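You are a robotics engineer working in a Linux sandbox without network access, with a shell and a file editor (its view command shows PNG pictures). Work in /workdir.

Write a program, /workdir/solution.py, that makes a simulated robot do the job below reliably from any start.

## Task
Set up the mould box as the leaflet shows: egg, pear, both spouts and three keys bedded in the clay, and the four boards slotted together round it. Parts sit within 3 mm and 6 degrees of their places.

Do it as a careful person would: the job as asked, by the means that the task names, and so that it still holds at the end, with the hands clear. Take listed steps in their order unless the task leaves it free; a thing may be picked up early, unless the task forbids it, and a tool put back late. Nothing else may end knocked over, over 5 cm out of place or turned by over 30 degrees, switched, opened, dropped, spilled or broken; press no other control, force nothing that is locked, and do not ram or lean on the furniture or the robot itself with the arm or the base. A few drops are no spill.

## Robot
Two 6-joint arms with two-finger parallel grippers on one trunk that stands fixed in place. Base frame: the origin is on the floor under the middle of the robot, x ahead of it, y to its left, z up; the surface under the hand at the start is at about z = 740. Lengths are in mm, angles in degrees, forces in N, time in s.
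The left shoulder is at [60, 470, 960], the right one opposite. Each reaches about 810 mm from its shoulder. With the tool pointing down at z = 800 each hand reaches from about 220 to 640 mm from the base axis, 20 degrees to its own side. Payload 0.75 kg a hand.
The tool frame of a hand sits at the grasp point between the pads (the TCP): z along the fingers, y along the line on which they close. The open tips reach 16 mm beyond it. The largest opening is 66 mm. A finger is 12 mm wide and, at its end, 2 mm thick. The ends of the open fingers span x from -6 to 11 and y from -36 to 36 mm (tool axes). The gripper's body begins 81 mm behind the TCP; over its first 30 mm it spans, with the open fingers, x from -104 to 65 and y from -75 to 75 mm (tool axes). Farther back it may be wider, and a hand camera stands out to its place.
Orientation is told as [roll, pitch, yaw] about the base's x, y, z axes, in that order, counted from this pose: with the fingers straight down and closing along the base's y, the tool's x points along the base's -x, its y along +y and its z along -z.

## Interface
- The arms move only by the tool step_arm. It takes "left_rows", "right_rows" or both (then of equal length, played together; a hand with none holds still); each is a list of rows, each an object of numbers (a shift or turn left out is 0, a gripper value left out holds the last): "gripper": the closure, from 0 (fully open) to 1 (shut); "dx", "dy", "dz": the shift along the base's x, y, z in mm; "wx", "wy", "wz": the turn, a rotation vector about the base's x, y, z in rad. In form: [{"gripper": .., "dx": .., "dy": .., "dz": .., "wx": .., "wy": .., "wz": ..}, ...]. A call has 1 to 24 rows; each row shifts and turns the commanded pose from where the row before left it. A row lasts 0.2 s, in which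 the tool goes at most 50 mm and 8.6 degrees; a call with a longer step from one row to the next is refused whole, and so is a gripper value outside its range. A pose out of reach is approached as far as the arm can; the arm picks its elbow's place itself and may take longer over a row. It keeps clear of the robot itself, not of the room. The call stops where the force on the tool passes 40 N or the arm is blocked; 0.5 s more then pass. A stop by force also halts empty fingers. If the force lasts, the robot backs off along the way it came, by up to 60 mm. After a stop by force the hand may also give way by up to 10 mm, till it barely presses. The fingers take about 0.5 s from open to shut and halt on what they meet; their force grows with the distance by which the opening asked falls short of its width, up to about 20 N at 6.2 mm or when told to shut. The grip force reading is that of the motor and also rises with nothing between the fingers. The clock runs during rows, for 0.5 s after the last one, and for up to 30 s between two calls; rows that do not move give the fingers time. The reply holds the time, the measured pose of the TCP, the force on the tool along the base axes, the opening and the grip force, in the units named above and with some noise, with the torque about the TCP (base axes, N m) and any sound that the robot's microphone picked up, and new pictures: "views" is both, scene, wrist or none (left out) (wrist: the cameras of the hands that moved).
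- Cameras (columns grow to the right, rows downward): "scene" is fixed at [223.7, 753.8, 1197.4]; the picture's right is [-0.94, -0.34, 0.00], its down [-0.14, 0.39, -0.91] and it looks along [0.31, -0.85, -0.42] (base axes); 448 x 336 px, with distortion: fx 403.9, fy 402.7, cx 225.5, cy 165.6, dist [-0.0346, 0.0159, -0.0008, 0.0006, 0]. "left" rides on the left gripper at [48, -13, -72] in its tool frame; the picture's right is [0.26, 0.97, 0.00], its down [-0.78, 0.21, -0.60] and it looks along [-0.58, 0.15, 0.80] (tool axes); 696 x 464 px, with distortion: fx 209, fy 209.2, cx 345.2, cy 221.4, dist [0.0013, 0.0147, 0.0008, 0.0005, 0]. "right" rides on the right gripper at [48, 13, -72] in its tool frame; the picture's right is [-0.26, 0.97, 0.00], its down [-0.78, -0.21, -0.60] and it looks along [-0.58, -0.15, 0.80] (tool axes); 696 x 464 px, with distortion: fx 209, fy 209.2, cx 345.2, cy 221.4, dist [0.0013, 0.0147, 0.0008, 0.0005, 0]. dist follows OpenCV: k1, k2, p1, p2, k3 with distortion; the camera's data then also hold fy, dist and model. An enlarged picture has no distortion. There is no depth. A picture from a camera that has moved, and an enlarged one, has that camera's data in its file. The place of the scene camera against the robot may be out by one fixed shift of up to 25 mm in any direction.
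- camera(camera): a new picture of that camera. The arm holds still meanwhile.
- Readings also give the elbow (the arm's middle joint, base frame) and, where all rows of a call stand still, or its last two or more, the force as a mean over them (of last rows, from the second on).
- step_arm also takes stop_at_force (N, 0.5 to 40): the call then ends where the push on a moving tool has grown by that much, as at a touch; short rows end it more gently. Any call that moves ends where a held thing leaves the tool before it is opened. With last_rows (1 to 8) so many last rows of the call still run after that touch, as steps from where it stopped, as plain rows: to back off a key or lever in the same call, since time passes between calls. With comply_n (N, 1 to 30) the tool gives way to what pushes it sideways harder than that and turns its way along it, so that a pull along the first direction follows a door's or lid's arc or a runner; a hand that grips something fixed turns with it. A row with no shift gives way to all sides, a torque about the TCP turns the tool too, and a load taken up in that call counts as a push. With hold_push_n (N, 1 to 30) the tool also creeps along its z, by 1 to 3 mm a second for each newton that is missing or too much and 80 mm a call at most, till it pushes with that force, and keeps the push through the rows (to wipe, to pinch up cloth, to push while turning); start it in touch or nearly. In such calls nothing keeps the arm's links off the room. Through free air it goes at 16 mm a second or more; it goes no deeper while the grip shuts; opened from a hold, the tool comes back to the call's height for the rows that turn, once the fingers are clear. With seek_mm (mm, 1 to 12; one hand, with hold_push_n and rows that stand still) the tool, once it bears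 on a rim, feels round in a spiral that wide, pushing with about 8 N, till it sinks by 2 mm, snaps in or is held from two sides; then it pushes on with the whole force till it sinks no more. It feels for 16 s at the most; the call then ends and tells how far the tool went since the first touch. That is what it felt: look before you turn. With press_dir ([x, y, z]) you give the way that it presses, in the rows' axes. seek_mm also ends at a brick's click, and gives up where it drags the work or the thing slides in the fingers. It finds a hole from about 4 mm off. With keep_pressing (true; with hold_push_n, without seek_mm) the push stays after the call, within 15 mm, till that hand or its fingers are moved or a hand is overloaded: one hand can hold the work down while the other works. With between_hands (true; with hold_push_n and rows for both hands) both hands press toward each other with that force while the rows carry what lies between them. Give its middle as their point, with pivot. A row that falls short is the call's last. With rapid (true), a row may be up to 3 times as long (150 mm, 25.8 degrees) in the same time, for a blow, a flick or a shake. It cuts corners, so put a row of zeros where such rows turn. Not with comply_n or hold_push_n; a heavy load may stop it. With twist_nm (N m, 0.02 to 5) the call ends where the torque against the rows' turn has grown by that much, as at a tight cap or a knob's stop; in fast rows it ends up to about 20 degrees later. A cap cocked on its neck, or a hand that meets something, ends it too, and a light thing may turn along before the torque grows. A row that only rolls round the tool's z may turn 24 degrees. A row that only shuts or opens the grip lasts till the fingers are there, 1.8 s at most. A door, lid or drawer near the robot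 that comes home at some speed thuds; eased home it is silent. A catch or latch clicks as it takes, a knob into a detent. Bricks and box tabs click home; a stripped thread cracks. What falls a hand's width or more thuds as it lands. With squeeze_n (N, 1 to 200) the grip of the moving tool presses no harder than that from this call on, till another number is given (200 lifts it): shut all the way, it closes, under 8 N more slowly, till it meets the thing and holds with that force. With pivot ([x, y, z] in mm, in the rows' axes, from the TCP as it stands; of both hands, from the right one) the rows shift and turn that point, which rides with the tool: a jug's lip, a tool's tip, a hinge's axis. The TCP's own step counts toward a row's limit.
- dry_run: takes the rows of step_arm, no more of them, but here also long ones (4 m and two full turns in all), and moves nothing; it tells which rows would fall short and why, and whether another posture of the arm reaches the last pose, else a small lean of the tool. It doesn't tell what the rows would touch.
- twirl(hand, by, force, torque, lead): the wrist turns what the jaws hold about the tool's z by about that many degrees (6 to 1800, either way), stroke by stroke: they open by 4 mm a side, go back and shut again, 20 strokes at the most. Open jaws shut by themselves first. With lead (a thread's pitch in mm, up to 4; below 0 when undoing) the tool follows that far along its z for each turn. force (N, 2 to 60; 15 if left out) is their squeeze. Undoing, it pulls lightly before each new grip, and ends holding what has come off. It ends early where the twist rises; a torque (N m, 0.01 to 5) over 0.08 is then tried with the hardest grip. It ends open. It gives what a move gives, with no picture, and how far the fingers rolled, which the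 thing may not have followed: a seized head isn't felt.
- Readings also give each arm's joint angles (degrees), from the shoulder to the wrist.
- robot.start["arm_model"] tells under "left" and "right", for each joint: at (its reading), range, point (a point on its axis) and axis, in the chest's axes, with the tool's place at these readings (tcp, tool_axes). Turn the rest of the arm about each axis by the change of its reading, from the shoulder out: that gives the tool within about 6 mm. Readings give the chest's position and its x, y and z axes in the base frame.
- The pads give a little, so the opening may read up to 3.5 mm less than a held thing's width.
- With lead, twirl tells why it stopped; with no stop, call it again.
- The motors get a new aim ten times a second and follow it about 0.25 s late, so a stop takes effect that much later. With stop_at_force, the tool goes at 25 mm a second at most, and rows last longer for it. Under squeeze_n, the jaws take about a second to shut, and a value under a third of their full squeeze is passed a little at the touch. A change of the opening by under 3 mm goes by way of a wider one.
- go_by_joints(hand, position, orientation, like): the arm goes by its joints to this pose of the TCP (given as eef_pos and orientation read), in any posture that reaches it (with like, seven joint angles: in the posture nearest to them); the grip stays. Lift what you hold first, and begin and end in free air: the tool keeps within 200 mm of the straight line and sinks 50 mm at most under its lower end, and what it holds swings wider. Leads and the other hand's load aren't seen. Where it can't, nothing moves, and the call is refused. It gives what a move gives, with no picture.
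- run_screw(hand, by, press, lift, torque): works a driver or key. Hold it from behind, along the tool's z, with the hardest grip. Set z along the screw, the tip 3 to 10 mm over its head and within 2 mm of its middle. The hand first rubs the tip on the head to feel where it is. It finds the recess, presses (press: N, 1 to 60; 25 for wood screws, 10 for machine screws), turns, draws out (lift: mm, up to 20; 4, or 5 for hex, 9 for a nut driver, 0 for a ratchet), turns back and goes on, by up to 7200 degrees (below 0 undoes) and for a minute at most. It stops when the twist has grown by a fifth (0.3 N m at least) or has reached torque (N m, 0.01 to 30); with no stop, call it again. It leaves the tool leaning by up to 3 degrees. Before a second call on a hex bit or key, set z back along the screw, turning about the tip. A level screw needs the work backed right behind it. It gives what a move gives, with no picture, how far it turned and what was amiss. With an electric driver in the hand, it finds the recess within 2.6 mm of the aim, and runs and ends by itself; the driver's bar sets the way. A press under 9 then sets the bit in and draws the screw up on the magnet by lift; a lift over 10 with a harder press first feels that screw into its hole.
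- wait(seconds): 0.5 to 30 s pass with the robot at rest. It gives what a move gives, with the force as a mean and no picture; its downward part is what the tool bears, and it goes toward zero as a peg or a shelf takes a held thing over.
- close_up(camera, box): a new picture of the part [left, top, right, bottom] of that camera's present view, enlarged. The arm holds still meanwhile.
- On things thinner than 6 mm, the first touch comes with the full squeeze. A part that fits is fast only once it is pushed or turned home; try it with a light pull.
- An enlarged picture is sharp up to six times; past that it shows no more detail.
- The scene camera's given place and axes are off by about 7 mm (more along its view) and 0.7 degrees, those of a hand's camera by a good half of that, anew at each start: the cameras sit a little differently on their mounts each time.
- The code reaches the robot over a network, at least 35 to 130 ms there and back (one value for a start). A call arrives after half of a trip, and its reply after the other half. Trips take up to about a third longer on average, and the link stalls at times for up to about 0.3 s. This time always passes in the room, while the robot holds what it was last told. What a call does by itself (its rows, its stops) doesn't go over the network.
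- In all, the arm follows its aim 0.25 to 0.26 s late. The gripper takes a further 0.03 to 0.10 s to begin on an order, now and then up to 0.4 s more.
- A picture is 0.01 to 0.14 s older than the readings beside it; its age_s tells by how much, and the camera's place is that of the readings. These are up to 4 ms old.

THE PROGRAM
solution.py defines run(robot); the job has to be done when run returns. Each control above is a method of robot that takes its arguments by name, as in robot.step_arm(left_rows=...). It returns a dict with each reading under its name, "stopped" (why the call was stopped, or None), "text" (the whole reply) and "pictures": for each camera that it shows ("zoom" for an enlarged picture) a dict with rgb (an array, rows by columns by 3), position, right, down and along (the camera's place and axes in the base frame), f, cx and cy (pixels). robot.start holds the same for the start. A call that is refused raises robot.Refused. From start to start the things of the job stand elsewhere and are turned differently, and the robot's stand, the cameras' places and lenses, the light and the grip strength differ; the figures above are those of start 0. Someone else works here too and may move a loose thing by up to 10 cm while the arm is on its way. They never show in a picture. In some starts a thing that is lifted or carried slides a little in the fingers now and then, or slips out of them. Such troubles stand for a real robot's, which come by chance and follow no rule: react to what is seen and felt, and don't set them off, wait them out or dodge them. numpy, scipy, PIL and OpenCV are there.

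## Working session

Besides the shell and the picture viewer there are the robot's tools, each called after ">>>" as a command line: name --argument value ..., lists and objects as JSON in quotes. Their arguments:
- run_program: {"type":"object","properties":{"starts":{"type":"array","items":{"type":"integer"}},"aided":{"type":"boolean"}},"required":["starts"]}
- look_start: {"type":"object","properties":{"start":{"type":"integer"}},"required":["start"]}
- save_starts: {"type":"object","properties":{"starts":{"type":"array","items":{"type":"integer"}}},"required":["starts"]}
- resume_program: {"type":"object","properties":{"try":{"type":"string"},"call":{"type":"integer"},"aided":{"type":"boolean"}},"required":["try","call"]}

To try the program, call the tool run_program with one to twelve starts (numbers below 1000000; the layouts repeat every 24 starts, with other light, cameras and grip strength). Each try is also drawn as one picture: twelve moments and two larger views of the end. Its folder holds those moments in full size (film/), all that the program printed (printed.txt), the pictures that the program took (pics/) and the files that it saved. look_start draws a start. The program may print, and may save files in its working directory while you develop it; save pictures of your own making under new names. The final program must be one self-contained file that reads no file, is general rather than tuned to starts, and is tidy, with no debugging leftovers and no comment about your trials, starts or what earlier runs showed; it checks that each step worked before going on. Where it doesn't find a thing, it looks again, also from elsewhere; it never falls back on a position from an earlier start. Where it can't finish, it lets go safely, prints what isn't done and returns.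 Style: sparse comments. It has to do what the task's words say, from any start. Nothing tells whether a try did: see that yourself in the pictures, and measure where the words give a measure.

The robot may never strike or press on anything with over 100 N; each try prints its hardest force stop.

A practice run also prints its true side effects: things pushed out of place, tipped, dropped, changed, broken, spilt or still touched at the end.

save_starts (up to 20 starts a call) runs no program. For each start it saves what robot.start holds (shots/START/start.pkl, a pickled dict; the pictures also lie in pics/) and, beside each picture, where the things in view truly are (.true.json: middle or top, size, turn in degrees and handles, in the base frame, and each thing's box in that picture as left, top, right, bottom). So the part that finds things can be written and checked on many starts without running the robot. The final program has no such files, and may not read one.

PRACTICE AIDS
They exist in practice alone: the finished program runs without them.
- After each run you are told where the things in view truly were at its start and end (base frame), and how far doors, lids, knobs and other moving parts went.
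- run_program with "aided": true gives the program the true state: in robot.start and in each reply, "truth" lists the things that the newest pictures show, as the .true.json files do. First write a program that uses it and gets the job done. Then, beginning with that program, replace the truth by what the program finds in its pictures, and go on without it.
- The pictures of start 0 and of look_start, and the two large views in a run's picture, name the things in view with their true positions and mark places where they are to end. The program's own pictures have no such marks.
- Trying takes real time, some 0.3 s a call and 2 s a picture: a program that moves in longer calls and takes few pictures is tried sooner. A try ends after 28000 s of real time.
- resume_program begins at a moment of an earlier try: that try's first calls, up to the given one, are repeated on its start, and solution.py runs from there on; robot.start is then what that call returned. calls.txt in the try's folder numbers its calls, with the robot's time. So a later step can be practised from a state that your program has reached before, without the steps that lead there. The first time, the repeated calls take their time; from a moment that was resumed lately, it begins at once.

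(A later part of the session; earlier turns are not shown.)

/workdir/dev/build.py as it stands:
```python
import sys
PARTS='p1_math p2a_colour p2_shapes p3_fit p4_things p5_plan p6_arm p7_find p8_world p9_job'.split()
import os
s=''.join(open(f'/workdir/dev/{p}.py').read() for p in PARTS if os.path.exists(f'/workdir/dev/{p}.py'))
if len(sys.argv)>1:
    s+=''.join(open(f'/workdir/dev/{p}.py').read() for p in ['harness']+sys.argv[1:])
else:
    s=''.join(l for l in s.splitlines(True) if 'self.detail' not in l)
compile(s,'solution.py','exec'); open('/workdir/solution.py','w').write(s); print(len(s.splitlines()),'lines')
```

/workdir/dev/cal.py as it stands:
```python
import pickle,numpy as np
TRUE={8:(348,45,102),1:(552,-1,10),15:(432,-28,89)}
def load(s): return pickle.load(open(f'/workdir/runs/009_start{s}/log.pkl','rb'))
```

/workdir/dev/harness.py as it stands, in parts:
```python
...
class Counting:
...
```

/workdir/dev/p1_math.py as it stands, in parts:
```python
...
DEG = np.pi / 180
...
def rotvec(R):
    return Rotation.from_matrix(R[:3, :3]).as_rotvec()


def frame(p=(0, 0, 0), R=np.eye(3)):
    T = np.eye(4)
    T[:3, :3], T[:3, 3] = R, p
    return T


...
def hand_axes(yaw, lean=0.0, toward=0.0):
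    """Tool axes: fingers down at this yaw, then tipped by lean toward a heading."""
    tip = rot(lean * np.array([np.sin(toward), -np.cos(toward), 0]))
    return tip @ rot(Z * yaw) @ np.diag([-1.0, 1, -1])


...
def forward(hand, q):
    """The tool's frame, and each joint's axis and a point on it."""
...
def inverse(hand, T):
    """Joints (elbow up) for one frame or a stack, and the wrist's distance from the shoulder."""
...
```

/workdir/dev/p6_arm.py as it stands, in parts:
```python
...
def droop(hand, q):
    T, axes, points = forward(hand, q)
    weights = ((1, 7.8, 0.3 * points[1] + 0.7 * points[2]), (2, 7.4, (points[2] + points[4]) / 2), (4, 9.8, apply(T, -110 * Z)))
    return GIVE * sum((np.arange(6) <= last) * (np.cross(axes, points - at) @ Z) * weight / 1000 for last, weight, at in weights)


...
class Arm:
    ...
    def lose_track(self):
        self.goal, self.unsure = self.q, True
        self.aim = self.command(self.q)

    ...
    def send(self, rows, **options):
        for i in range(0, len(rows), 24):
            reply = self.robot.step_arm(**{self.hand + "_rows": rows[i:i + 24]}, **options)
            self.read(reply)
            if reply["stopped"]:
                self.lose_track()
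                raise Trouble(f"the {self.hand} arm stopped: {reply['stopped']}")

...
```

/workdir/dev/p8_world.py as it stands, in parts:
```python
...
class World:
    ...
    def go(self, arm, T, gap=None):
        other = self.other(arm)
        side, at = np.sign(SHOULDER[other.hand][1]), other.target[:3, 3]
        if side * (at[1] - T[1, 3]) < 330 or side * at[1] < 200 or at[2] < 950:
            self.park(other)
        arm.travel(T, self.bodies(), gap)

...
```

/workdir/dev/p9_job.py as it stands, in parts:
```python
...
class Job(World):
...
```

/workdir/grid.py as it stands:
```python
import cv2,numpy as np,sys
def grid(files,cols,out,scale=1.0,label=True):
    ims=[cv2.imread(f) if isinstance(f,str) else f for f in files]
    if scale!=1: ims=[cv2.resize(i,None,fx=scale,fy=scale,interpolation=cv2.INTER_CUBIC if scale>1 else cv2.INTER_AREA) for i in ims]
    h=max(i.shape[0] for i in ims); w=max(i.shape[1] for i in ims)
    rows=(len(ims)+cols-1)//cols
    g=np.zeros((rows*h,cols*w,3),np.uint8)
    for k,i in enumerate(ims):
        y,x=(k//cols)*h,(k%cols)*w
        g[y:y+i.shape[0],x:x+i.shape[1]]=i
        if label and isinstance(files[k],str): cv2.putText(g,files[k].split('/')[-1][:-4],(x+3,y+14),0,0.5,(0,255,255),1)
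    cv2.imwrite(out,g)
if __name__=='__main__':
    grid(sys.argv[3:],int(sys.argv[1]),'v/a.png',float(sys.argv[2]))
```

View /workdir/v/b.png

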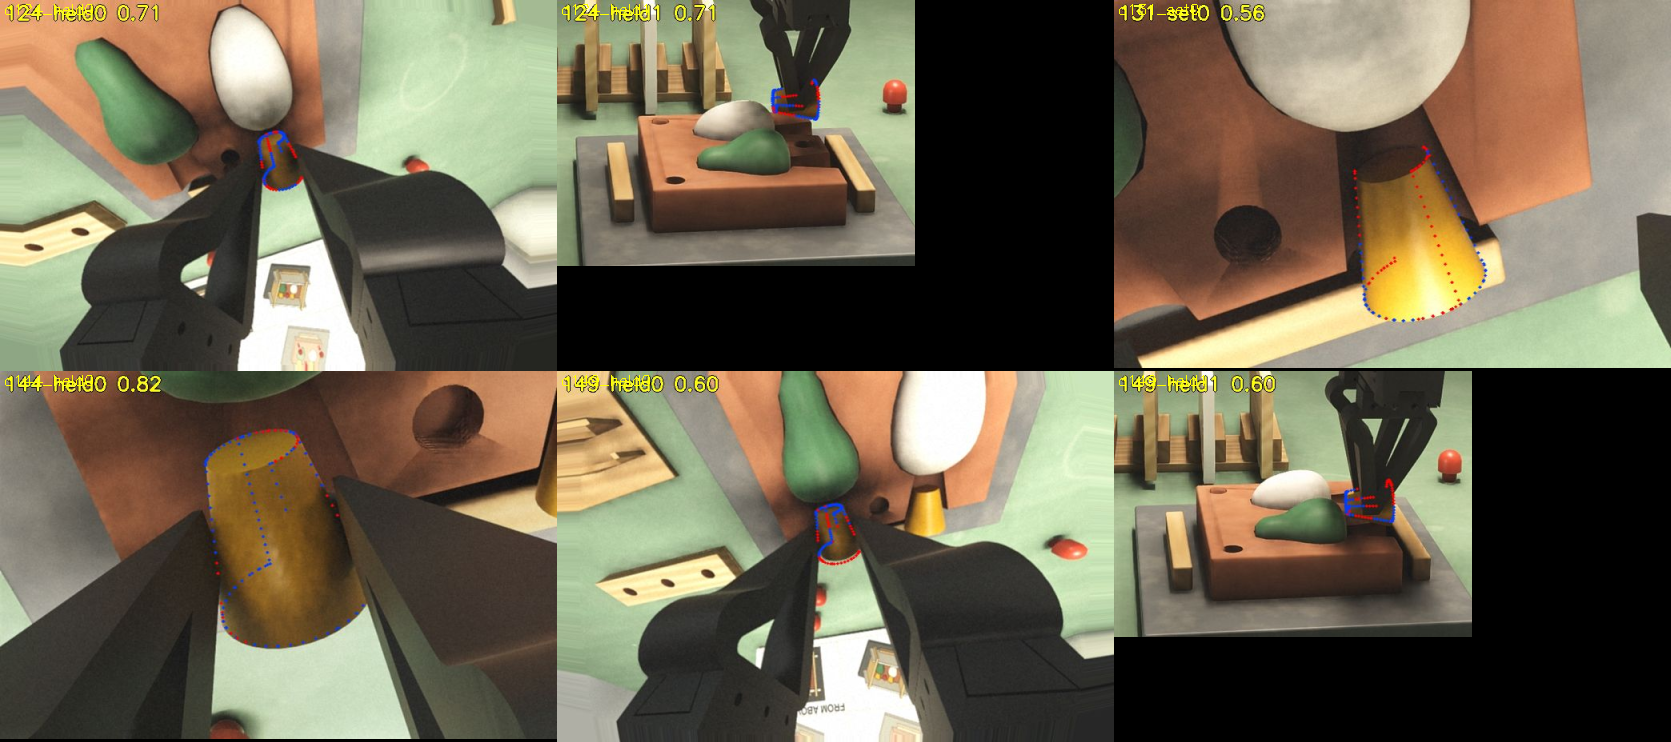

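View /workdir/v/a.png

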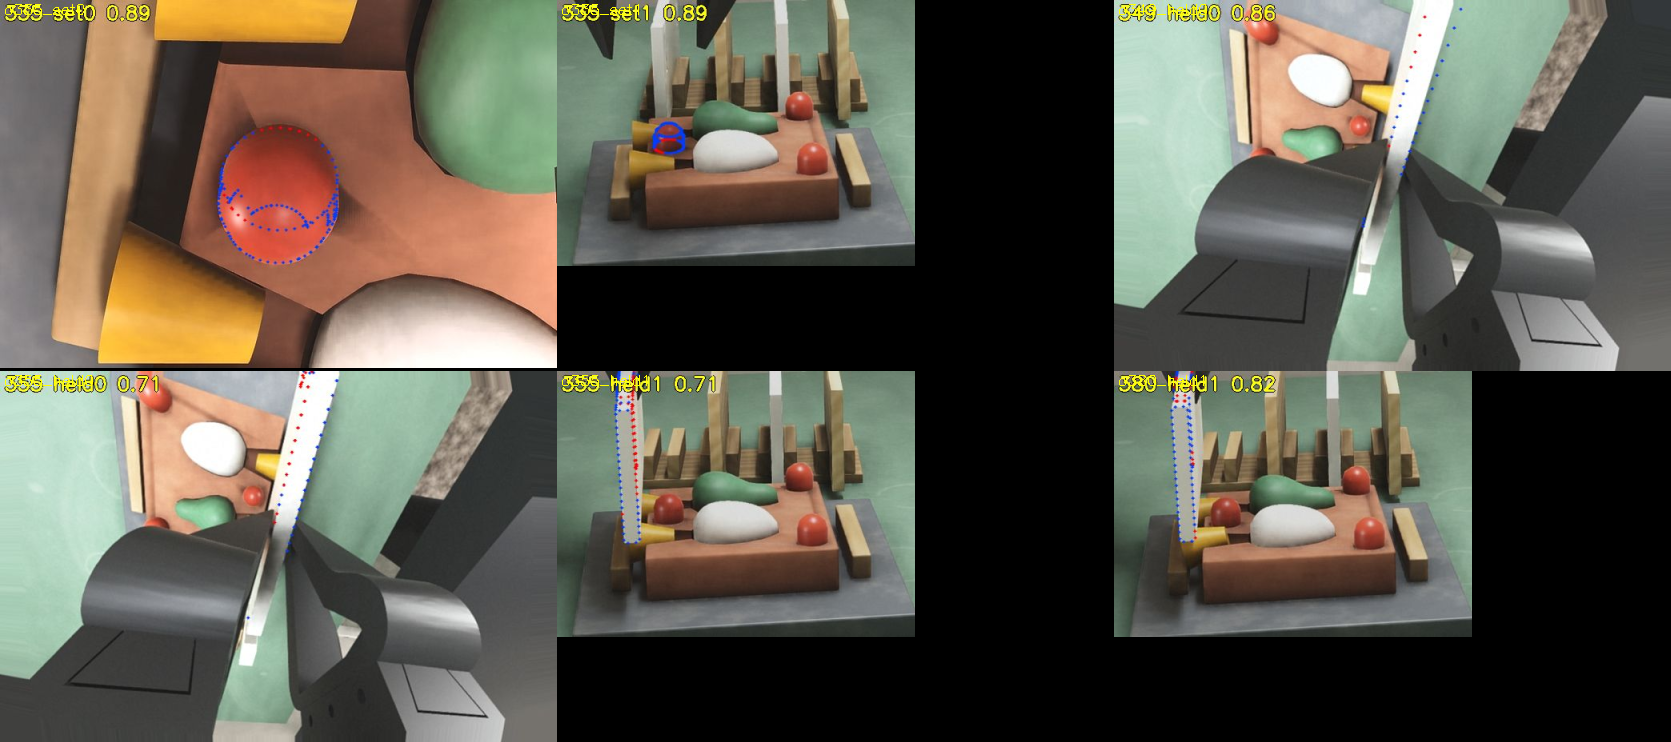

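```bash
cd /workdir; cat > dev/an_moves.py <<'E'
from lib import *
M=pickle.load(open(sys.argv[1]+'/moves.pkl','rb'))
prev=None
for m in M:
    n,hand,aim,q,goal,way,trim,F,Mo=m
    if int(sys.argv[2])<=n<=int(sys.argv[3]):
        qc=inverse(hand,aim)[0]
        print(n,hand[0],'*' if prev is not None and np.allclose(prev,goal) else ' ',way.round(0).astype(int),'lag/deg',(q-qc-droop(hand,goal))/DEG,'trim',trim/DEG,'F',F)
    prev=goal
E
cd dev; python3 an_moves.py ../runs/017_start15 286 330; python3 an_moves.py ../runs/017_start15 350 380
```

```text
286 r   [ 1  1  1  1 -1 -1] lag/deg [ 0.05 -1.08  0.14  0.23 -0.33  0.35] trim [0. 0. 0. 0. 0. 0.] F [0.3 0.7 1.6]
290 r   [ 1  1  1  1 -1 -1] lag/deg [-0.03 -0.99  0.36 -0.11 -0.19  0.77] trim [0. 0. 0. 0. 0. 0.] F [-0.8 -0.8  1.5]
291 r * [ 1  1  1  1 -1 -1] lag/deg [ 0.11 -0.76  0.03 -0.14 -0.    0.62] trim [-0.29  0.29 -0.98 -0.11  0.37 -0.32] F [-2.9 -3.5  1. ]
292 r * [ 1  1  1  1 -1 -1] lag/deg [-0.06 -0.58 -0.15  0.01  0.22  0.4 ] trim [-0.43  0.06 -0.65 -0.08  0.18 -0.17] F [-2.1 -3.8  0.7]
293 r * [ 1  1  1  1 -1 -1] lag/deg [ 0.02 -0.83  0.3  -0.09 -0.09  0.39] trim [-0.26 -0.12 -0.47 -0.23 -0.04  0.05] F [ 0.1 -0.3  1.6]
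296 r   [ 1  1  1  1 -1 -1] lag/deg [-0.08 -0.83  0.26 -0.11  0.15  0.49] trim [-0.34  0.13 -0.92 -0.13  0.27  0.06] F [-4.5 -5.8  0.8]
297 r * [ 1  1  1  1 -1 -1] lag/deg [-0.06 -0.68 -0.23 -0.13 -0.08  0.49] trim [-0.24  0.13 -0.88 -0.11  0.03 -0.04] F [-0.1  1.3  0.7]
298 r * [ 1  1  1  1 -1 -1] lag/deg [-0.16 -0.8  -0.52  0.1   0.11  0.52] trim [-0.26 -0.02 -0.39 -0.09  0.26 -0.04] F [ 0.1 -0.1  1.6]
299 r * [ 1  1  1  1 -1 -1] lag/deg [-0.13 -0.57 -0.47 -0.09  0.42  0.7 ] trim [-0.16  0.1  -0.1  -0.32  0.07 -0.07] F [-0.7 -2.7  1. ]
302 r   [ 1  1  1  1 -1 -1] lag/deg [-0.01 -1.02  0.01 -0.13 -0.14  0.64] trim [-0.19 -0.13 -0.15 -0.13 -0.24 -0.25] F [-0.8 -0.6  1. ]
303 r * [ 1  1  1  1 -1 -1] lag/deg [-0.08 -0.97 -0.16 -0.06  0.25  0.6 ] trim [-0.31  0.32 -0.63 -0.09  0.32 -0.19] F [-0.5 -1.2  0.6]
304 r * [ 1  1  1  1 -1 -1] lag/deg [-0.13 -0.88 -0.27 -0.06 -0.19  0.66] trim [-0.24  0.27 -0.46 -0.16 -0.07 -0.15] F [1.6 1.5 1.7]
305 r * [ 1  1  1  1 -1 -1] lag/deg [-0.06 -0.64 -0.67 -0.02  0.15  0.85] trim [-0.19  0.18 -0.35 -0.16  0.37 -0.21] F [0.4 1.2 1.5]
308 r   [ 1  1 -1 -1  1  1] lag/deg [-0.11 -1.09  0.1   0.01  0.28 -0.05] trim [-0.26 -0.06  0.05 -0.2   0.03 -0.4 ] F [-3.2 -3.7  2.8]
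309 r   [ 1 -1 -1 -1  1  1] lag/deg [ 0.03  0.9   0.02 -0.06 -0.18  0.17] trim [-0.26 -0.06  0.05 -0.2   0.03 -0.4 ] F [ 2.7  3.  -2.9]
313 r   [ 1  1  1 -1 -1  1] lag/deg [-0.22 -0.81 -0.59  0.39  0.12 -0.02] trim [-0.26 -0.06  0.05 -0.2   0.03 -0.4 ] F [-0.6 -0.1  1.3]
314 r * [ 1  1  1 -1 -1  1] lag/deg [-0.16 -0.6  -0.81  0.31  0.48 -0.15] trim [-0.1   0.11 -0.03 -0.17  0.06 -0.43] F [0.4 0.2 1.3]
315 r * [ 1  1  1 -1 -1  1] lag/deg [-0.12 -0.77 -0.24  0.29  0.29 -0.12] trim [-0.16 -0.1   0.19 -0.09 -0.3  -0.3 ] F [-2.5 -3.1  0.4]
316 r * [ 1  1  1 -1 -1  1] lag/deg [ 0.04 -1.11 -0.13  0.04 -0.14  0.15] trim [-0.2   0.07 -0.38 -0.07 -0.11 -0.33] F [-0.5  0.   1.9]
319 r   [ 1  1  1 -1 -1 -1] lag/deg [ 0.01 -0.71 -0.88 -0.06  0.47  0.43] trim [-0.36  0.41 -0.49  0.18  0.32 -0.6 ] F [0.4 0.8 1.8]
320 r * [ 1  1  1 -1 -1 -1] lag/deg [-0.07 -0.45 -1.06  0.15  0.68  0.71] trim [-0.33  0.01  0.26  0.28 -0.29  0.02] F [-0.5 -0.9  1.2]
321 r * [ 1  1  1 -1 -1 -1] lag/deg [-0.15 -0.43 -0.7   0.21  0.53  0.72] trim [-0.25 -0.25  0.44  0.07 -0.5  -0.26] F [1.3 0.8 0.5]
322 r * [ 1  1  1 -1 -1 -1] lag/deg [ 0.13 -0.7  -0.58 -0.05  0.4   0.83] trim [-0.17 -0.27  0.08  0.01 -0.35 -0.27] F [-1.7 -0.5  0.5]
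325 r   [ 1  1  1 -1 -1 -1] lag/deg [ 0.06 -0.56 -0.78  0.22  0.63  0.91] trim [-0.45 -0.   -0.04  0.27 -0.22 -0.38] F [-0.4 -0.5  1.9]
328 r   [ 1  1  1 -1 -1  1] lag/deg [ 0.27 -1.09 -0.59  0.01  0.41  0.45] trim [-0.45 -0.   -0.04  0.27 -0.22 -0.38] F [-0.1  1.   1.2]
329 r   [ 1  1  1 -1 -1  1] lag/deg [ 0.33 -1.01 -0.76 -0.09  0.54  0.45] trim [-0.45 -0.   -0.04  0.27 -0.22 -0.38] F [-2.2 -4.4  4.9]
350 l   [-1  1  1 -1 -1  1] lag/deg [ 0.32 -0.7   0.23 -0.   -0.41 -0.52] trim [0. 0. 0. 0. 0. 0.] F [-0.4  0.8  0.8]
351 l * [-1  1  1 -1 -1  1] lag/deg [ 0.2  -0.43 -0.3   0.16  0.02 -0.34] trim [ 0.   -0.   -0.85  0.22  0.59  0.07] F [ 0.3 -0.9  0.3]
352 l * [-1  1  1 -1 -1  1] lag/deg [ 0.37 -0.68  0.24 -0.15 -0.54 -0.19] trim [ 0.12 -0.27 -0.32  0.06  0.16 -0.11] F [0.7 0.6 1.6]
353 l * [-1  1  1 -1 -1  1] lag/deg [ 0.24 -0.67  0.18  0.4  -0.36 -0.64] trim [-0.05 -0.02 -0.86  0.37  0.72 -0.26] F [ 0.  -0.8  0.6]
356 l   [ 1  1  1 -1 -1  1] lag/deg [-0.38 -1.22 -0.5  -0.09 -0.04 -0.39] trim [ 0.08 -0.03 -0.8  -0.18  0.54  0.19] F [ 0.5 -1.6 11.4]
357 l   [ 1 -1 -1  1  1 -1] lag/deg [-0.26  0.78  1.24  0.23 -0.54  0.15] trim [ 0.08 -0.03 -0.8  -0.18  0.54  0.19] F [-0.1 -0.9 -3.2]
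360 l   [ 1  1  1 -1 -1  1] lag/deg [-0.27 -0.6   0.15 -0.01 -0.1  -0.14] trim [ 0.08 -0.03 -0.8  -0.18  0.54  0.19] F [-0.8  1.5  0.7]
361 l * [ 1  1  1 -1 -1  1] lag/deg [-0.31 -0.57  0.16  0.2  -0.31 -0.37] trim [-0.05 -0.1  -0.77  0.23  0.28 -0.31] F [-0.4  0.8  0.2]
362 l * [ 1  1  1 -1 -1  1] lag/deg [-0.33 -0.67  0.24  0.13 -0.25 -0.36] trim [-0.01 -0.13 -0.78  0.02  0.49 -0.08] F [ 0.  -0.8  1.1]
363 l * [ 1  1  1 -1 -1  1] lag/deg [-0.28 -0.48  0.3  -0.   -0.4  -0.11] trim [ 0.01 -0.03 -0.86  0.09  0.43 -0.09] F [-1.8  0.3  0.7]
366 l   [ 1  1  1 -1 -1  1] lag/deg [-0.24 -1.02 -0.55 -0.12  0.23 -0.26] trim [-0.04 -0.22 -0.92  0.22  0.58 -0.34] F [ 0.1 -0.4  9.2]
367 l   [ 1 -1 -1  1  1 -1] lag/deg [-0.26  0.77  1.79  0.21 -0.94 -0.08] trim [-0.04 -0.22 -0.92  0.22  0.58 -0.34] F [ 0.9 -0.6 -3.3]
370 l   [ 1  1  1 -1 -1  1] lag/deg [-0.39 -0.78  0.56  0.21 -0.42 -0.41] trim [-0.04 -0.22 -0.92  0.22  0.58 -0.34] F [-0.1 -0.1  1.1]
371 l * [ 1  1  1 -1 -1  1] lag/deg [-0.49 -0.86  0.46  0.35 -0.51 -0.6 ] trim [ 0.07  0.08 -1.18  0.01  0.6  -0.04] F [-0.3 -0.3  1. ]
372 l * [ 1  1  1 -1 -1  1] lag/deg [-0.62 -0.87  0.69  0.41 -0.56 -0.71] trim [ 0.17  0.16 -1.08 -0.13  0.69  0.15] F [ 1.  -1.2  0.6]
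373 l * [ 1  1  1 -1 -1  1] lag/deg [-0.43 -0.94  0.51  0.24 -0.21 -0.3 ] trim [ 0.3   0.17 -1.31 -0.19  0.74  0.26] F [0.9 0.2 0.4]
376 l   [ 1  1  1 -1 -1  1] lag/deg [-0.47 -0.89  0.76  0.17 -0.62 -0.3 ] trim [ 0.11  0.24 -1.13 -0.02  0.39 -0.15] F [-0.1 -0.8  0.8]
377 l * [ 1  1  1 -1 -1  1] lag/deg [-0.26 -0.74  0.18 -0.02 -0.16 -0.24] trim [ 0.15  0.19 -1.38  0.05  0.8  -0.15] F [ 0.5 -0.4  1.5]
378 l * [ 1  1  1 -1 -1  1] lag/deg [-0.37 -0.52 -0.06  0.25  0.05 -0.45] trim [-0.06  0.04 -0.8   0.24  0.34 -0.21] F [ 0.3 -0.6  0.2]
```

```bash
cd /workdir; ls shots | tr '\n' ' '; sed -n 120,131p runs/017_start7/calls.txt | cut -c1-250; grep -n checkpoint runs/017_start7/log.txt
```

```text
0 1 10 11 12 13 14 15 16 17 18 19 2 20 21 22 23 3 4 5 6 7 8 9 120 215.7 s step_arm
121 217.9 s step_arm
122 220.1 s step_arm
123 220.2 s camera
124 220.3 s close_up
125 222.6 s step_arm
126 223.7 s step_arm
127 225.1 s step_arm
128 226.7 s step_arm
129 226.8 s camera
130 227.0 s close_up
131 227.1 s close_up
22: 49    84 checkpoint 0
40: 78   141 checkpoint 1
58:104   184 checkpoint 2
76:131   227 checkpoint 3
```

```bash
cd /workdir; cat > dev/x_fric.py <<'E'


def run(robot):
    global ROBOT
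    ROBOT = robot = Counting(robot)
    job = Job(robot); out = []
    for arm, at in ((job.arms[1], (390, -40, 930)), (job.arms[0], (430, 300, 930))):
        job.go(arm, frame(at, hand_axes(0.5, 0.1)))
        q0 = arm.goal - droop(arm.hand, arm.goal)
        def to(c, hold=0):
            aim = forward(arm.hand, c)[0]
            step = np.r_[aim[:3, 3] - arm.aim[:3, 3], rotvec(aim[:3, :3] @ arm.aim[:3, :3].T)]
            arm.send([dict(zip(("dx", "dy", "dz", "wx", "wy", "wz"), step.tolist()))] + [{"dx": 0.}] * hold); arm.aim = aim
            out.append((arm.hand, c - q0, arm.q - droop(arm.hand, arm.q) - q0, arm.force, arm.moment))
        amp = np.array([1, 1.6, 1.8, 0.9, 0.9, 1.2]) * DEG
        for t in np.r_[np.linspace(0, 1, 9), np.linspace(1, -1, 25)[1:], np.linspace(-1, 1, 25)[1:], np.linspace(1, -1, 7)[1:], np.linspace(-1, 1, 7)[1:]]:
            to(q0 + amp * t)
        arm.lose_track()
    pickle.dump(out, open("fric.pkl", "wb"))
E
python3 dev/build.py x_fric
```

```text
1689 lines
```

>>> run_program --starts '[15,7]'

```text
start 15: the program ran to its end; ended at 123 s after 145 calls; force stops 0; side effects: none; picture: runs/018_start15/film.png
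truly, at the start (base frame, mm): mould board middle [432.0, -28.0, 763.0], turned 89.0 degrees; clay egg middle [404.0, -392.0, 759.0], turned -27.0 degrees; pouring spout middle [465.0, -297.0, 774.0], turned -79.0 degrees; clay pear middle [677.0, -341.0, 757.0], turned -175.0 degrees; pouring spout middle [485.0, -405.0, 774.0], turned -79.0 degrees; mould key middle [653.0, -155.0, 753.0], turned -47.0 degrees; mould key middle [556.0, -183.0, 753.0], turned -166.0 degrees; mould key middle [641.0, -443.0, 753.0], turned -102.0 degrees; long board middle [390.0, 223.0, 788.0], turned -94.0 degrees; short board middle [436.0, 220.0, 788.0], turned -94.0 degrees; long board middle [482.0, 217.0, 788.0], turned -94.0 degrees; short board middle [528.0, 214.0, 788.0], turned -94.0 degrees; model rest middle [456.0, -324.0, 755.0], turned -79.0 degrees; key block middle [605.0, -285.0, 748.0], turned -90.0 degrees; board rack middle [459.0, 219.0, 754.0], turned -94.0 degrees
truly, at the end (base frame, mm): mould board middle [432.0, -28.0, 763.0], turned 89.0 degrees; clay egg middle [404.0, -392.0, 759.0], turned -27.0 degrees; pouring spout middle [465.0, -297.0, 774.0], turned -79.0 degrees; clay pear middle [677.0, -341.0, 757.0], turned -175.0 degrees; pouring spout middle [485.0, -405.0, 774.0], turned -79.0 degrees; mould key middle [653.0, -155.0, 753.0], turned -47.0 degrees; mould key middle [556.0, -183.0, 753.0], turned -166.0 degrees; mould key middle [641.0, -443.0, 753.0], turned -102.0 degrees; long board middle [390.0, 223.0, 788.0], turned -94.0 degrees; short board middle [436.0, 220.0, 788.0], turned -94.0 degrees; long board middle [482.0, 217.0, 788.0], turned -94.0 degrees; short board middle [528.0, 214.0, 788.0], turned -94.0 degrees; board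 rack middle [459.0, 219.0, 754.0], turned -94.0 degrees; model rest middle [456.0, -324.0, 755.0], turned -79.0 degrees

start 7: the program ran to its end; ended at 130 s after 145 calls; force stops 0; side effects: none; picture: runs/018_start7/film.png
truly, at the start (base frame, mm): mould board middle [471.0, -107.0, 763.0], turned -90.0 degrees; clay egg middle [645.0, -321.0, 759.0], turned -40.0 degrees; pouring spout middle [444.0, -342.0, 774.0], turned -89.0 degrees; clay pear middle [375.0, -241.0, 757.0], turned 171.0 degrees; pouring spout middle [446.0, -452.0, 774.0], turned -89.0 degrees; mould key middle [627.0, 85.0, 753.0], turned -116.0 degrees; mould key middle [676.0, -207.0, 753.0], turned -95.0 degrees; mould key middle [625.0, -184.0, 753.0], turned -124.0 degrees; long board middle [345.0, 173.0, 788.0], turned -93.0 degrees; short board middle [391.0, 171.0, 788.0], turned -93.0 degrees; long board middle [437.0, 168.0, 788.0], turned -93.0 degrees; short board middle [483.0, 166.0, 788.0], turned -93.0 degrees; board rack middle [414.0, 170.0, 754.0], turned -93.0 degrees; model rest middle [431.0, -367.0, 755.0], turned -89.0 degrees; key block middle [555.0, -335.0, 748.0], turned -90.0 degrees
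truly, at the end (base frame, mm): mould board middle [471.0, -107.0, 763.0], turned -90.0 degrees; clay egg middle [645.0, -321.0, 759.0], turned -40.0 degrees; pouring spout middle [444.0, -342.0, 774.0], turned -89.0 degrees; clay pear middle [375.0, -241.0, 757.0], turned 171.0 degrees; pouring spout middle [446.0, -452.0, 774.0], turned -89.0 degrees; mould key middle [627.0, 85.0, 753.0], turned -116.0 degrees; mould key middle [676.0, -207.0, 753.0], turned -95.0 degrees; mould key middle [625.0, -184.0, 753.0], turned -124.0 degrees; long board middle [345.0, 173.0, 788.0], turned -93.0 degrees; short board middle [391.0, 171.0, 788.0], turned -93.0 degrees; long board middle [437.0, 168.0, 788.0], turned -93.0 degrees; short board middle [483.0, 166.0, 788.0], turned -93.0 degrees; board rack middle [414.0, 170.0, 754.0], turned -93.0 degrees; model rest middle [431.0, -367.0, 755.0], turned -89.0 degrees
```

```bash
cd /workdir/dev; cat > an_fric.py <<'E'
from lib import *
im=np.full((4*260,6*270,3),255,np.uint8)
r=0
for s in (15,7):
    D=pickle.load(open(f'../runs/018_start{s}/fric.pkl','rb'))
    for h in ('right','left'):
        c=np.array([d[1] for d in D if d[0]==h])/DEG; q=np.array([d[2] for d in D if d[0]==h])/DEG
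        for j in range(6):
            o=np.array([j*270+135,r*260+130]); P=lambda a,b:(int(o[0]+a*65),int(o[1]-b*65))
            for g in (-2,-1,0,1,2):
                cv2.line(im,P(-2,g),P(2,g),(220,220,220)); cv2.line(im,P(g,-2),P(g,2),(220,220,220))
            cv2.line(im,P(-2,-2),P(2,2),(200,200,200))
            for i in range(len(c)-1):
                col=(255,0,0) if i<56 else (0,0,255)
                cv2.line(im,P(c[i,j],q[i,j]),P(c[i+1,j],q[i+1,j]),col); cv2.circle(im,P(c[i+1,j],q[i+1,j]),2,col,-1)
            cv2.putText(im,f'{s} {h} j{j}',(o[0]-125,o[1]-110),0,.5,(0,0,0))
        r+=1
cv2.imwrite('../v/a.png',im)
E
python3 an_fric.py
```

```text
(no output)
```

View /workdir/v/a.png

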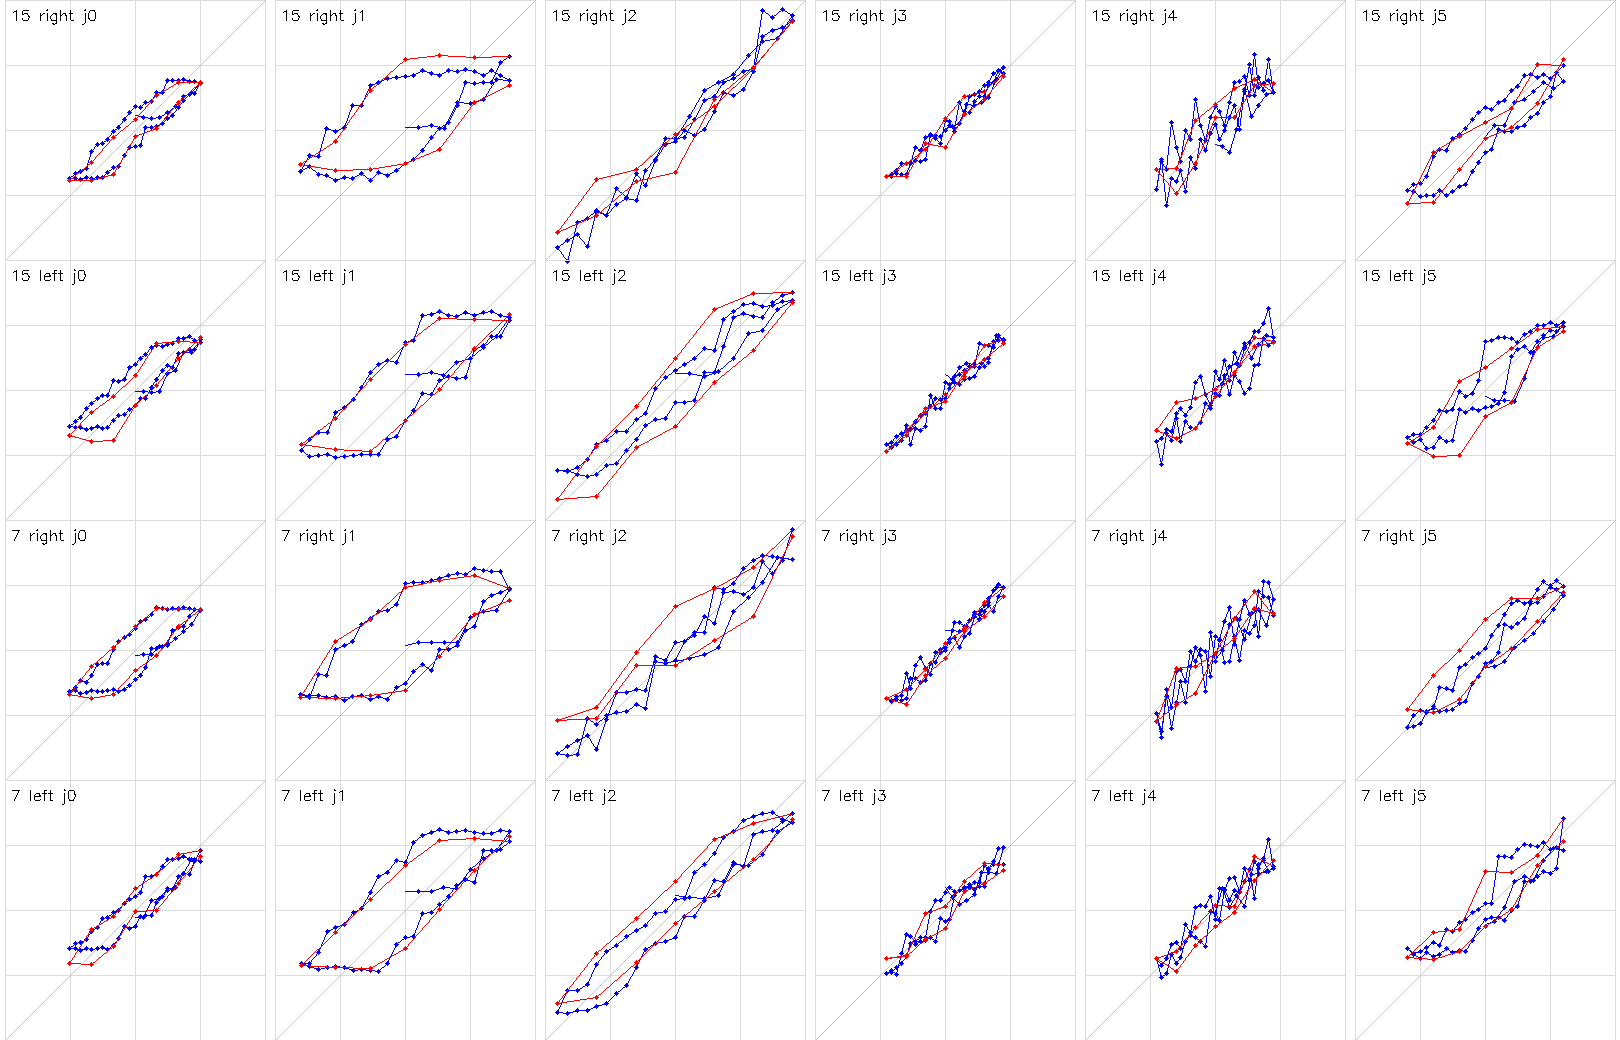

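```bash
cd /workdir; cat > dev/x_noise.py <<'E'


def run(robot):
    global ROBOT
    ROBOT = robot = Counting(robot)
    job = Job(robot); out = []
    arm = job.arms[1]
    job.go(arm, frame((390, -40, 930), hand_axes(0.5, 0.1)))
    def note(r, tag): out.append((tag, {k: v for k, v in r.items() if k.startswith("right") or k == "text"}, [{k: v for k, v in p.items() if k != "rgb"} for p in (r.get("pictures") or {}).values()], arm.aim))
    for i in range(12): note(robot.step_arm(right_rows=[{"dx": 0.}]), "rest")
    for i in range(3): note(robot.camera(camera="right"), "cam")
    q0 = arm.goal - droop(arm.hand, arm.goal)
    amp = np.array([1, 1.6, 1.8, 0.9, 0.9, 1.2]) * DEG
    for t in np.r_[np.linspace(0, 1, 9), np.linspace(1, -1, 25)[1:], np.linspace(-1, 1, 25)[1:]]:
        aim = forward(arm.hand, q0 + amp * t)[0]
        step = np.r_[aim[:3, 3] - arm.aim[:3, 3], rotvec(aim[:3, :3] @ arm.aim[:3, :3].T)]
        r = robot.step_arm(right_rows=[dict(zip(("dx", "dy", "dz", "wx", "wy", "wz"), step.tolist()))]); arm.aim = aim
        note(r, "ramp")
    pickle.dump(out, open("noise.pkl", "wb"))
E
python3 dev/build.py x_noise; cat dev/kin0.py
```

```text
1689 lines
import numpy as np
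from scipy.spatial.transform import Rotation as Rot
def Rx(a): c,s=np.cos(a),np.sin(a); return np.array([[1,0,0],[0,c,-s],[0,s,c]])
def Ry(a): c,s=np.cos(a),np.sin(a); return np.array([[c,0,s],[0,1,0],[-s,0,c]])
def Rz(a): c,s=np.cos(a),np.sin(a); return np.array([[c,-s,0],[s,c,0],[0,0,1]])
L1=np.hypot(300,60); A1=np.arctan2(60,300); L2=300.; L3=199.7
SH={'left':np.array([60,470,960.]),'right':np.array([60,-470,960.])}
def readq(r,h):
    q=np.radians(np.array(r[h+'_joint angles'])[[0,1,3,4,5,6]])
    if h=='left': q=q*[-1,1,1,-1,1,-1]
    return q
def fk(h,q,jac=False):
    R0=Rz(q[0]); R1=R0@Ry(q[1]); E=SH[h]+R1@[60,0,300]
    R2=R1@Ry(q[2]); W=E+R2[:,2]*L2
    R3=R2@Rz(q[3]); R4=R3@Ry(q[4]); R5=R4@Rz(q[5]); p=W+R5[:,2]*L3
    if not jac: return p,R5
    ax=[np.array([0,0,1.]),R0[:,1],R0[:,1],R2[:,2],R3[:,1],R4[:,2]]; pt=[SH[h],SH[h],E,W,W,W]
    return p,R5,np.array([np.r_[np.cross(a,p-o),a] for a,o in zip(ax,pt)]).T
def ik(h,p,R):
    W=p-R[:,2]*L3-SH[h]; d=np.linalg.norm(W)
    if d>L1+L2: return None
    q0=np.arctan2(W[1],W[0]); th=np.arctan2(np.hypot(W[0],W[1]),W[2])
    q1=th-np.arccos((L1*L1+d*d-L2*L2)/(2*L1*d))-A1
    q2=np.arccos((d*d-L1*L1-L2*L2)/(2*L1*L2))+A1
    M=(Rz(q0)@Ry(q1+q2)).T@R
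    return np.array([q0,q1,q2,np.arctan2(M[1,2],M[0,2]),np.arccos(M[2,2]),np.arctan2(M[2,1],-M[2,0])])
```

>>> run_program --starts '[15]'

```text
start 15: the program ran to its end; ended at 61 s after 76 calls; force stops 0; side effects: none; picture: runs/019_start15/film.png
truly, at the start (base frame, mm): mould board middle [432.0, -28.0, 763.0], turned 89.0 degrees; clay egg middle [404.0, -392.0, 759.0], turned -27.0 degrees; pouring spout middle [465.0, -297.0, 774.0], turned -79.0 degrees; clay pear middle [677.0, -341.0, 757.0], turned -175.0 degrees; pouring spout middle [485.0, -405.0, 774.0], turned -79.0 degrees; mould key middle [653.0, -155.0, 753.0], turned -47.0 degrees; mould key middle [556.0, -183.0, 753.0], turned -166.0 degrees; mould key middle [641.0, -443.0, 753.0], turned -102.0 degrees; long board middle [390.0, 223.0, 788.0], turned -94.0 degrees; short board middle [436.0, 220.0, 788.0], turned -94.0 degrees; long board middle [482.0, 217.0, 788.0], turned -94.0 degrees; short board middle [528.0, 214.0, 788.0], turned -94.0 degrees; model rest middle [456.0, -324.0, 755.0], turned -79.0 degrees; key block middle [605.0, -285.0, 748.0], turned -90.0 degrees; board rack middle [459.0, 219.0, 754.0], turned -94.0 degrees
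truly, at the end (base frame, mm): mould board middle [432.0, -28.0, 763.0], turned 89.0 degrees; clay egg middle [404.0, -392.0, 759.0], turned -27.0 degrees; pouring spout middle [465.0, -297.0, 774.0], turned -79.0 degrees; clay pear middle [677.0, -341.0, 757.0], turned -175.0 degrees; pouring spout middle [485.0, -405.0, 774.0], turned -79.0 degrees; mould key middle [653.0, -155.0, 753.0], turned -47.0 degrees; mould key middle [556.0, -183.0, 753.0], turned -166.0 degrees; mould key middle [641.0, -443.0, 753.0], turned -102.0 degrees; long board middle [390.0, 223.0, 788.0], turned -94.0 degrees; short board middle [436.0, 220.0, 788.0], turned -94.0 degrees; long board middle [482.0, 217.0, 788.0], turned -94.0 degrees; short board middle [528.0, 214.0, 788.0], turned -94.0 degrees; board rack middle [459.0, 219.0, 754.0], turned -94.0 degrees; model rest middle [456.0, -324.0, 755.0], turned -79.0 degrees; key block middle [605.0, -285.0, 748.0], turned -90.0 degrees
```

```bash
cd /workdir/dev; cat > an_noise.py <<'E'
from lib import *
D=pickle.load(open('../runs/019_start15/noise.pkl','rb'))
def qs(r):
    R = Rotation.from_euler("xyz", r["right_orientation"], degrees=True).as_matrix() @ hand_axes(0)
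    return inverse('right',frame(r['right_eef_pos'],R))[0]/DEG, np.array(r['right_joint angles'])[[0,1,3,4,5,6]]
for tag,r,p,aim in D[:15]:
    a,b=qs(r); print(tag,r['right_eef_pos'],r['right_orientation'],b,a-b,r['right_elbow'], [ (np.round(x['position'],2),np.round(x['along'],4)) for x in p])
im=np.full((2*260,6*270,3),255,np.uint8)
c=np.array([inverse('right',d[3])[0] for d in D[15:]])/DEG; Q=np.array([qs(d[1]) for d in D[15:]])
for r in (0,1):
    q=Q[:,r]-Q[0,0]; cc=c-c[0]
    for j in range(6):
        o=np.array([j*270+135,r*260+130]); P=lambda a,b:(int(o[0]+a*65),int(o[1]-b*65))
        cv2.line(im,P(-2,-2),P(2,2),(200,200,200))
        for i in range(len(c)-1):
            cv2.line(im,P(cc[i,j],q[i,j]),P(cc[i+1,j],q[i+1,j]),(255,0,0)); cv2.circle(im,P(cc[i+1,j],q[i+1,j]),2,(255,0,0),-1)
cv2.imwrite('../v/a.png',im)
print((Q[:,0]-Q[:,1]).mean(0),(Q[:,0]-Q[:,1]).std(0))
E
python3 an_noise.py
```

```text
rest [389.9, -37.4, 930.8] [-2.9, -5.3, 29.2] [54.4 38.4 57.1 -4.9 81.  25.9] [ 0.06 -0.15  0.24 -0.05 -0.12  0.13] [195.1, -279.8, 1157.7] []
rest [389.9, -37.3, 930.8] [-2.9, -5.3, 29.2] [54.4 38.4 57.1 -4.9 81.  25.9] [ 0.07 -0.12  0.2  -0.05 -0.1   0.13] [195.1, -279.8, 1157.7] []
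rest [390.0, -37.2, 930.8] [-2.9, -5.3, 29.2] [54.4 38.4 57.1 -4.9 81.  25.9] [ 0.06 -0.09  0.14 -0.05 -0.07  0.13] [195.9, -280.1, 1157.9] []
rest [390.0, -37.1, 930.9] [-2.9, -5.3, 29.2] [54.4 38.4 57.1 -4.9 81.  25.9] [ 0.07 -0.07  0.08 -0.05 -0.04  0.13] [195.9, -280.1, 1157.9] []
rest [390.0, -37.1, 930.9] [-2.9, -5.3, 29.2] [54.5 38.4 57.  -4.9 81.  25.9] [-0.03 -0.07  0.18 -0.05 -0.04  0.13] [195.9, -280.1, 1157.9] []
rest [390.1, -36.9, 930.8] [-2.9, -5.3, 29.2] [54.5 38.4 57.  -4.9 81.  25.9] [-0.03 -0.01  0.1  -0.05 -0.01  0.13] [195.9, -280.1, 1157.9] []
rest [390.2, -36.8, 930.8] [-2.9, -5.3, 29.2] [54.5 38.4 57.  -4.9 81.  25.9] [-0.03  0.03  0.03 -0.04  0.02  0.13] [195.9, -280.1, 1157.9] []
rest [390.2, -36.8, 930.8] [-2.9, -5.3, 29.2] [54.5 38.5 57.  -4.9 81.  25.9] [-0.03 -0.07  0.03 -0.04  0.02  0.13] [195.9, -280.1, 1157.9] []
rest [390.2, -36.7, 930.8] [-2.9, -5.4, 29.2] [54.5 38.5 57.  -4.9 81.  25.9] [-0.01 -0.13  0.14 -0.09 -0.12  0.17] [195.9, -280.1, 1157.9] []
rest [390.2, -36.7, 930.8] [-2.9, -5.4, 29.2] [54.5 38.5 57.  -4.9 81.  25.9] [-0.01 -0.13  0.14 -0.09 -0.12  0.17] [195.9, -280.1, 1157.9] []
rest [390.2, -36.6, 930.8] [-2.9, -5.4, 29.2] [54.5 38.5 56.9 -4.9 81.  25.9] [-0.   -0.11  0.21 -0.09 -0.11  0.17] [195.9, -280.1, 1157.9] []
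rest [390.3, -36.6, 930.8] [-2.9, -5.4, 29.3] [54.5 38.5 56.9 -4.9 81.  25.9] [-0.01 -0.1   0.19 -0.08 -0.11  0.06] [195.9, -280.1, 1157.9] []Traceback (most recent call last):
  File "/workdir/dev/an_noise.py", line 7, in <module>
    a,b=qs(r); print(tag,r['right_eef_pos'],r['right_orientation'],b,a-b,r['right_elbow'], [ (np.round(x['position'],2),np.round(x['along'],4)) for x in p])
        ~~^^^
  File "/workdir/dev/an_noise.py", line 4, in qs
    R = Rotation.from_euler("xyz", r["right_orientation"], degrees=True).as_matrix() @ hand_axes(0)
                                   ~^^^^^^^^^^^^^^^^^^^^^
KeyError: 'right_orientation'
```

```bash
cd /workdir/dev; sed -i 's/for tag,r,p,aim in D\[:15\]:/print([(np.round(x["position"],3),np.round(x["along"],5)) for d in D[12:15] for x in d[2]])\nfor tag,r,p,aim in D[:0]:/' an_noise.py; python3 an_noise.py
```

```text
[(array([334.7, -48.5, 998.1]), array([ 0.66,  0.15, -0.74])), (array([334.7, -48.5, 998.1]), array([ 0.66,  0.15, -0.74])), (array([334.7, -48.5, 998.1]), array([ 0.66,  0.15, -0.74]))]
[ 0.01 -0.11  0.19 -0.03 -0.12  0.07] [0.04 0.04 0.06 0.04 0.07 0.04]
```

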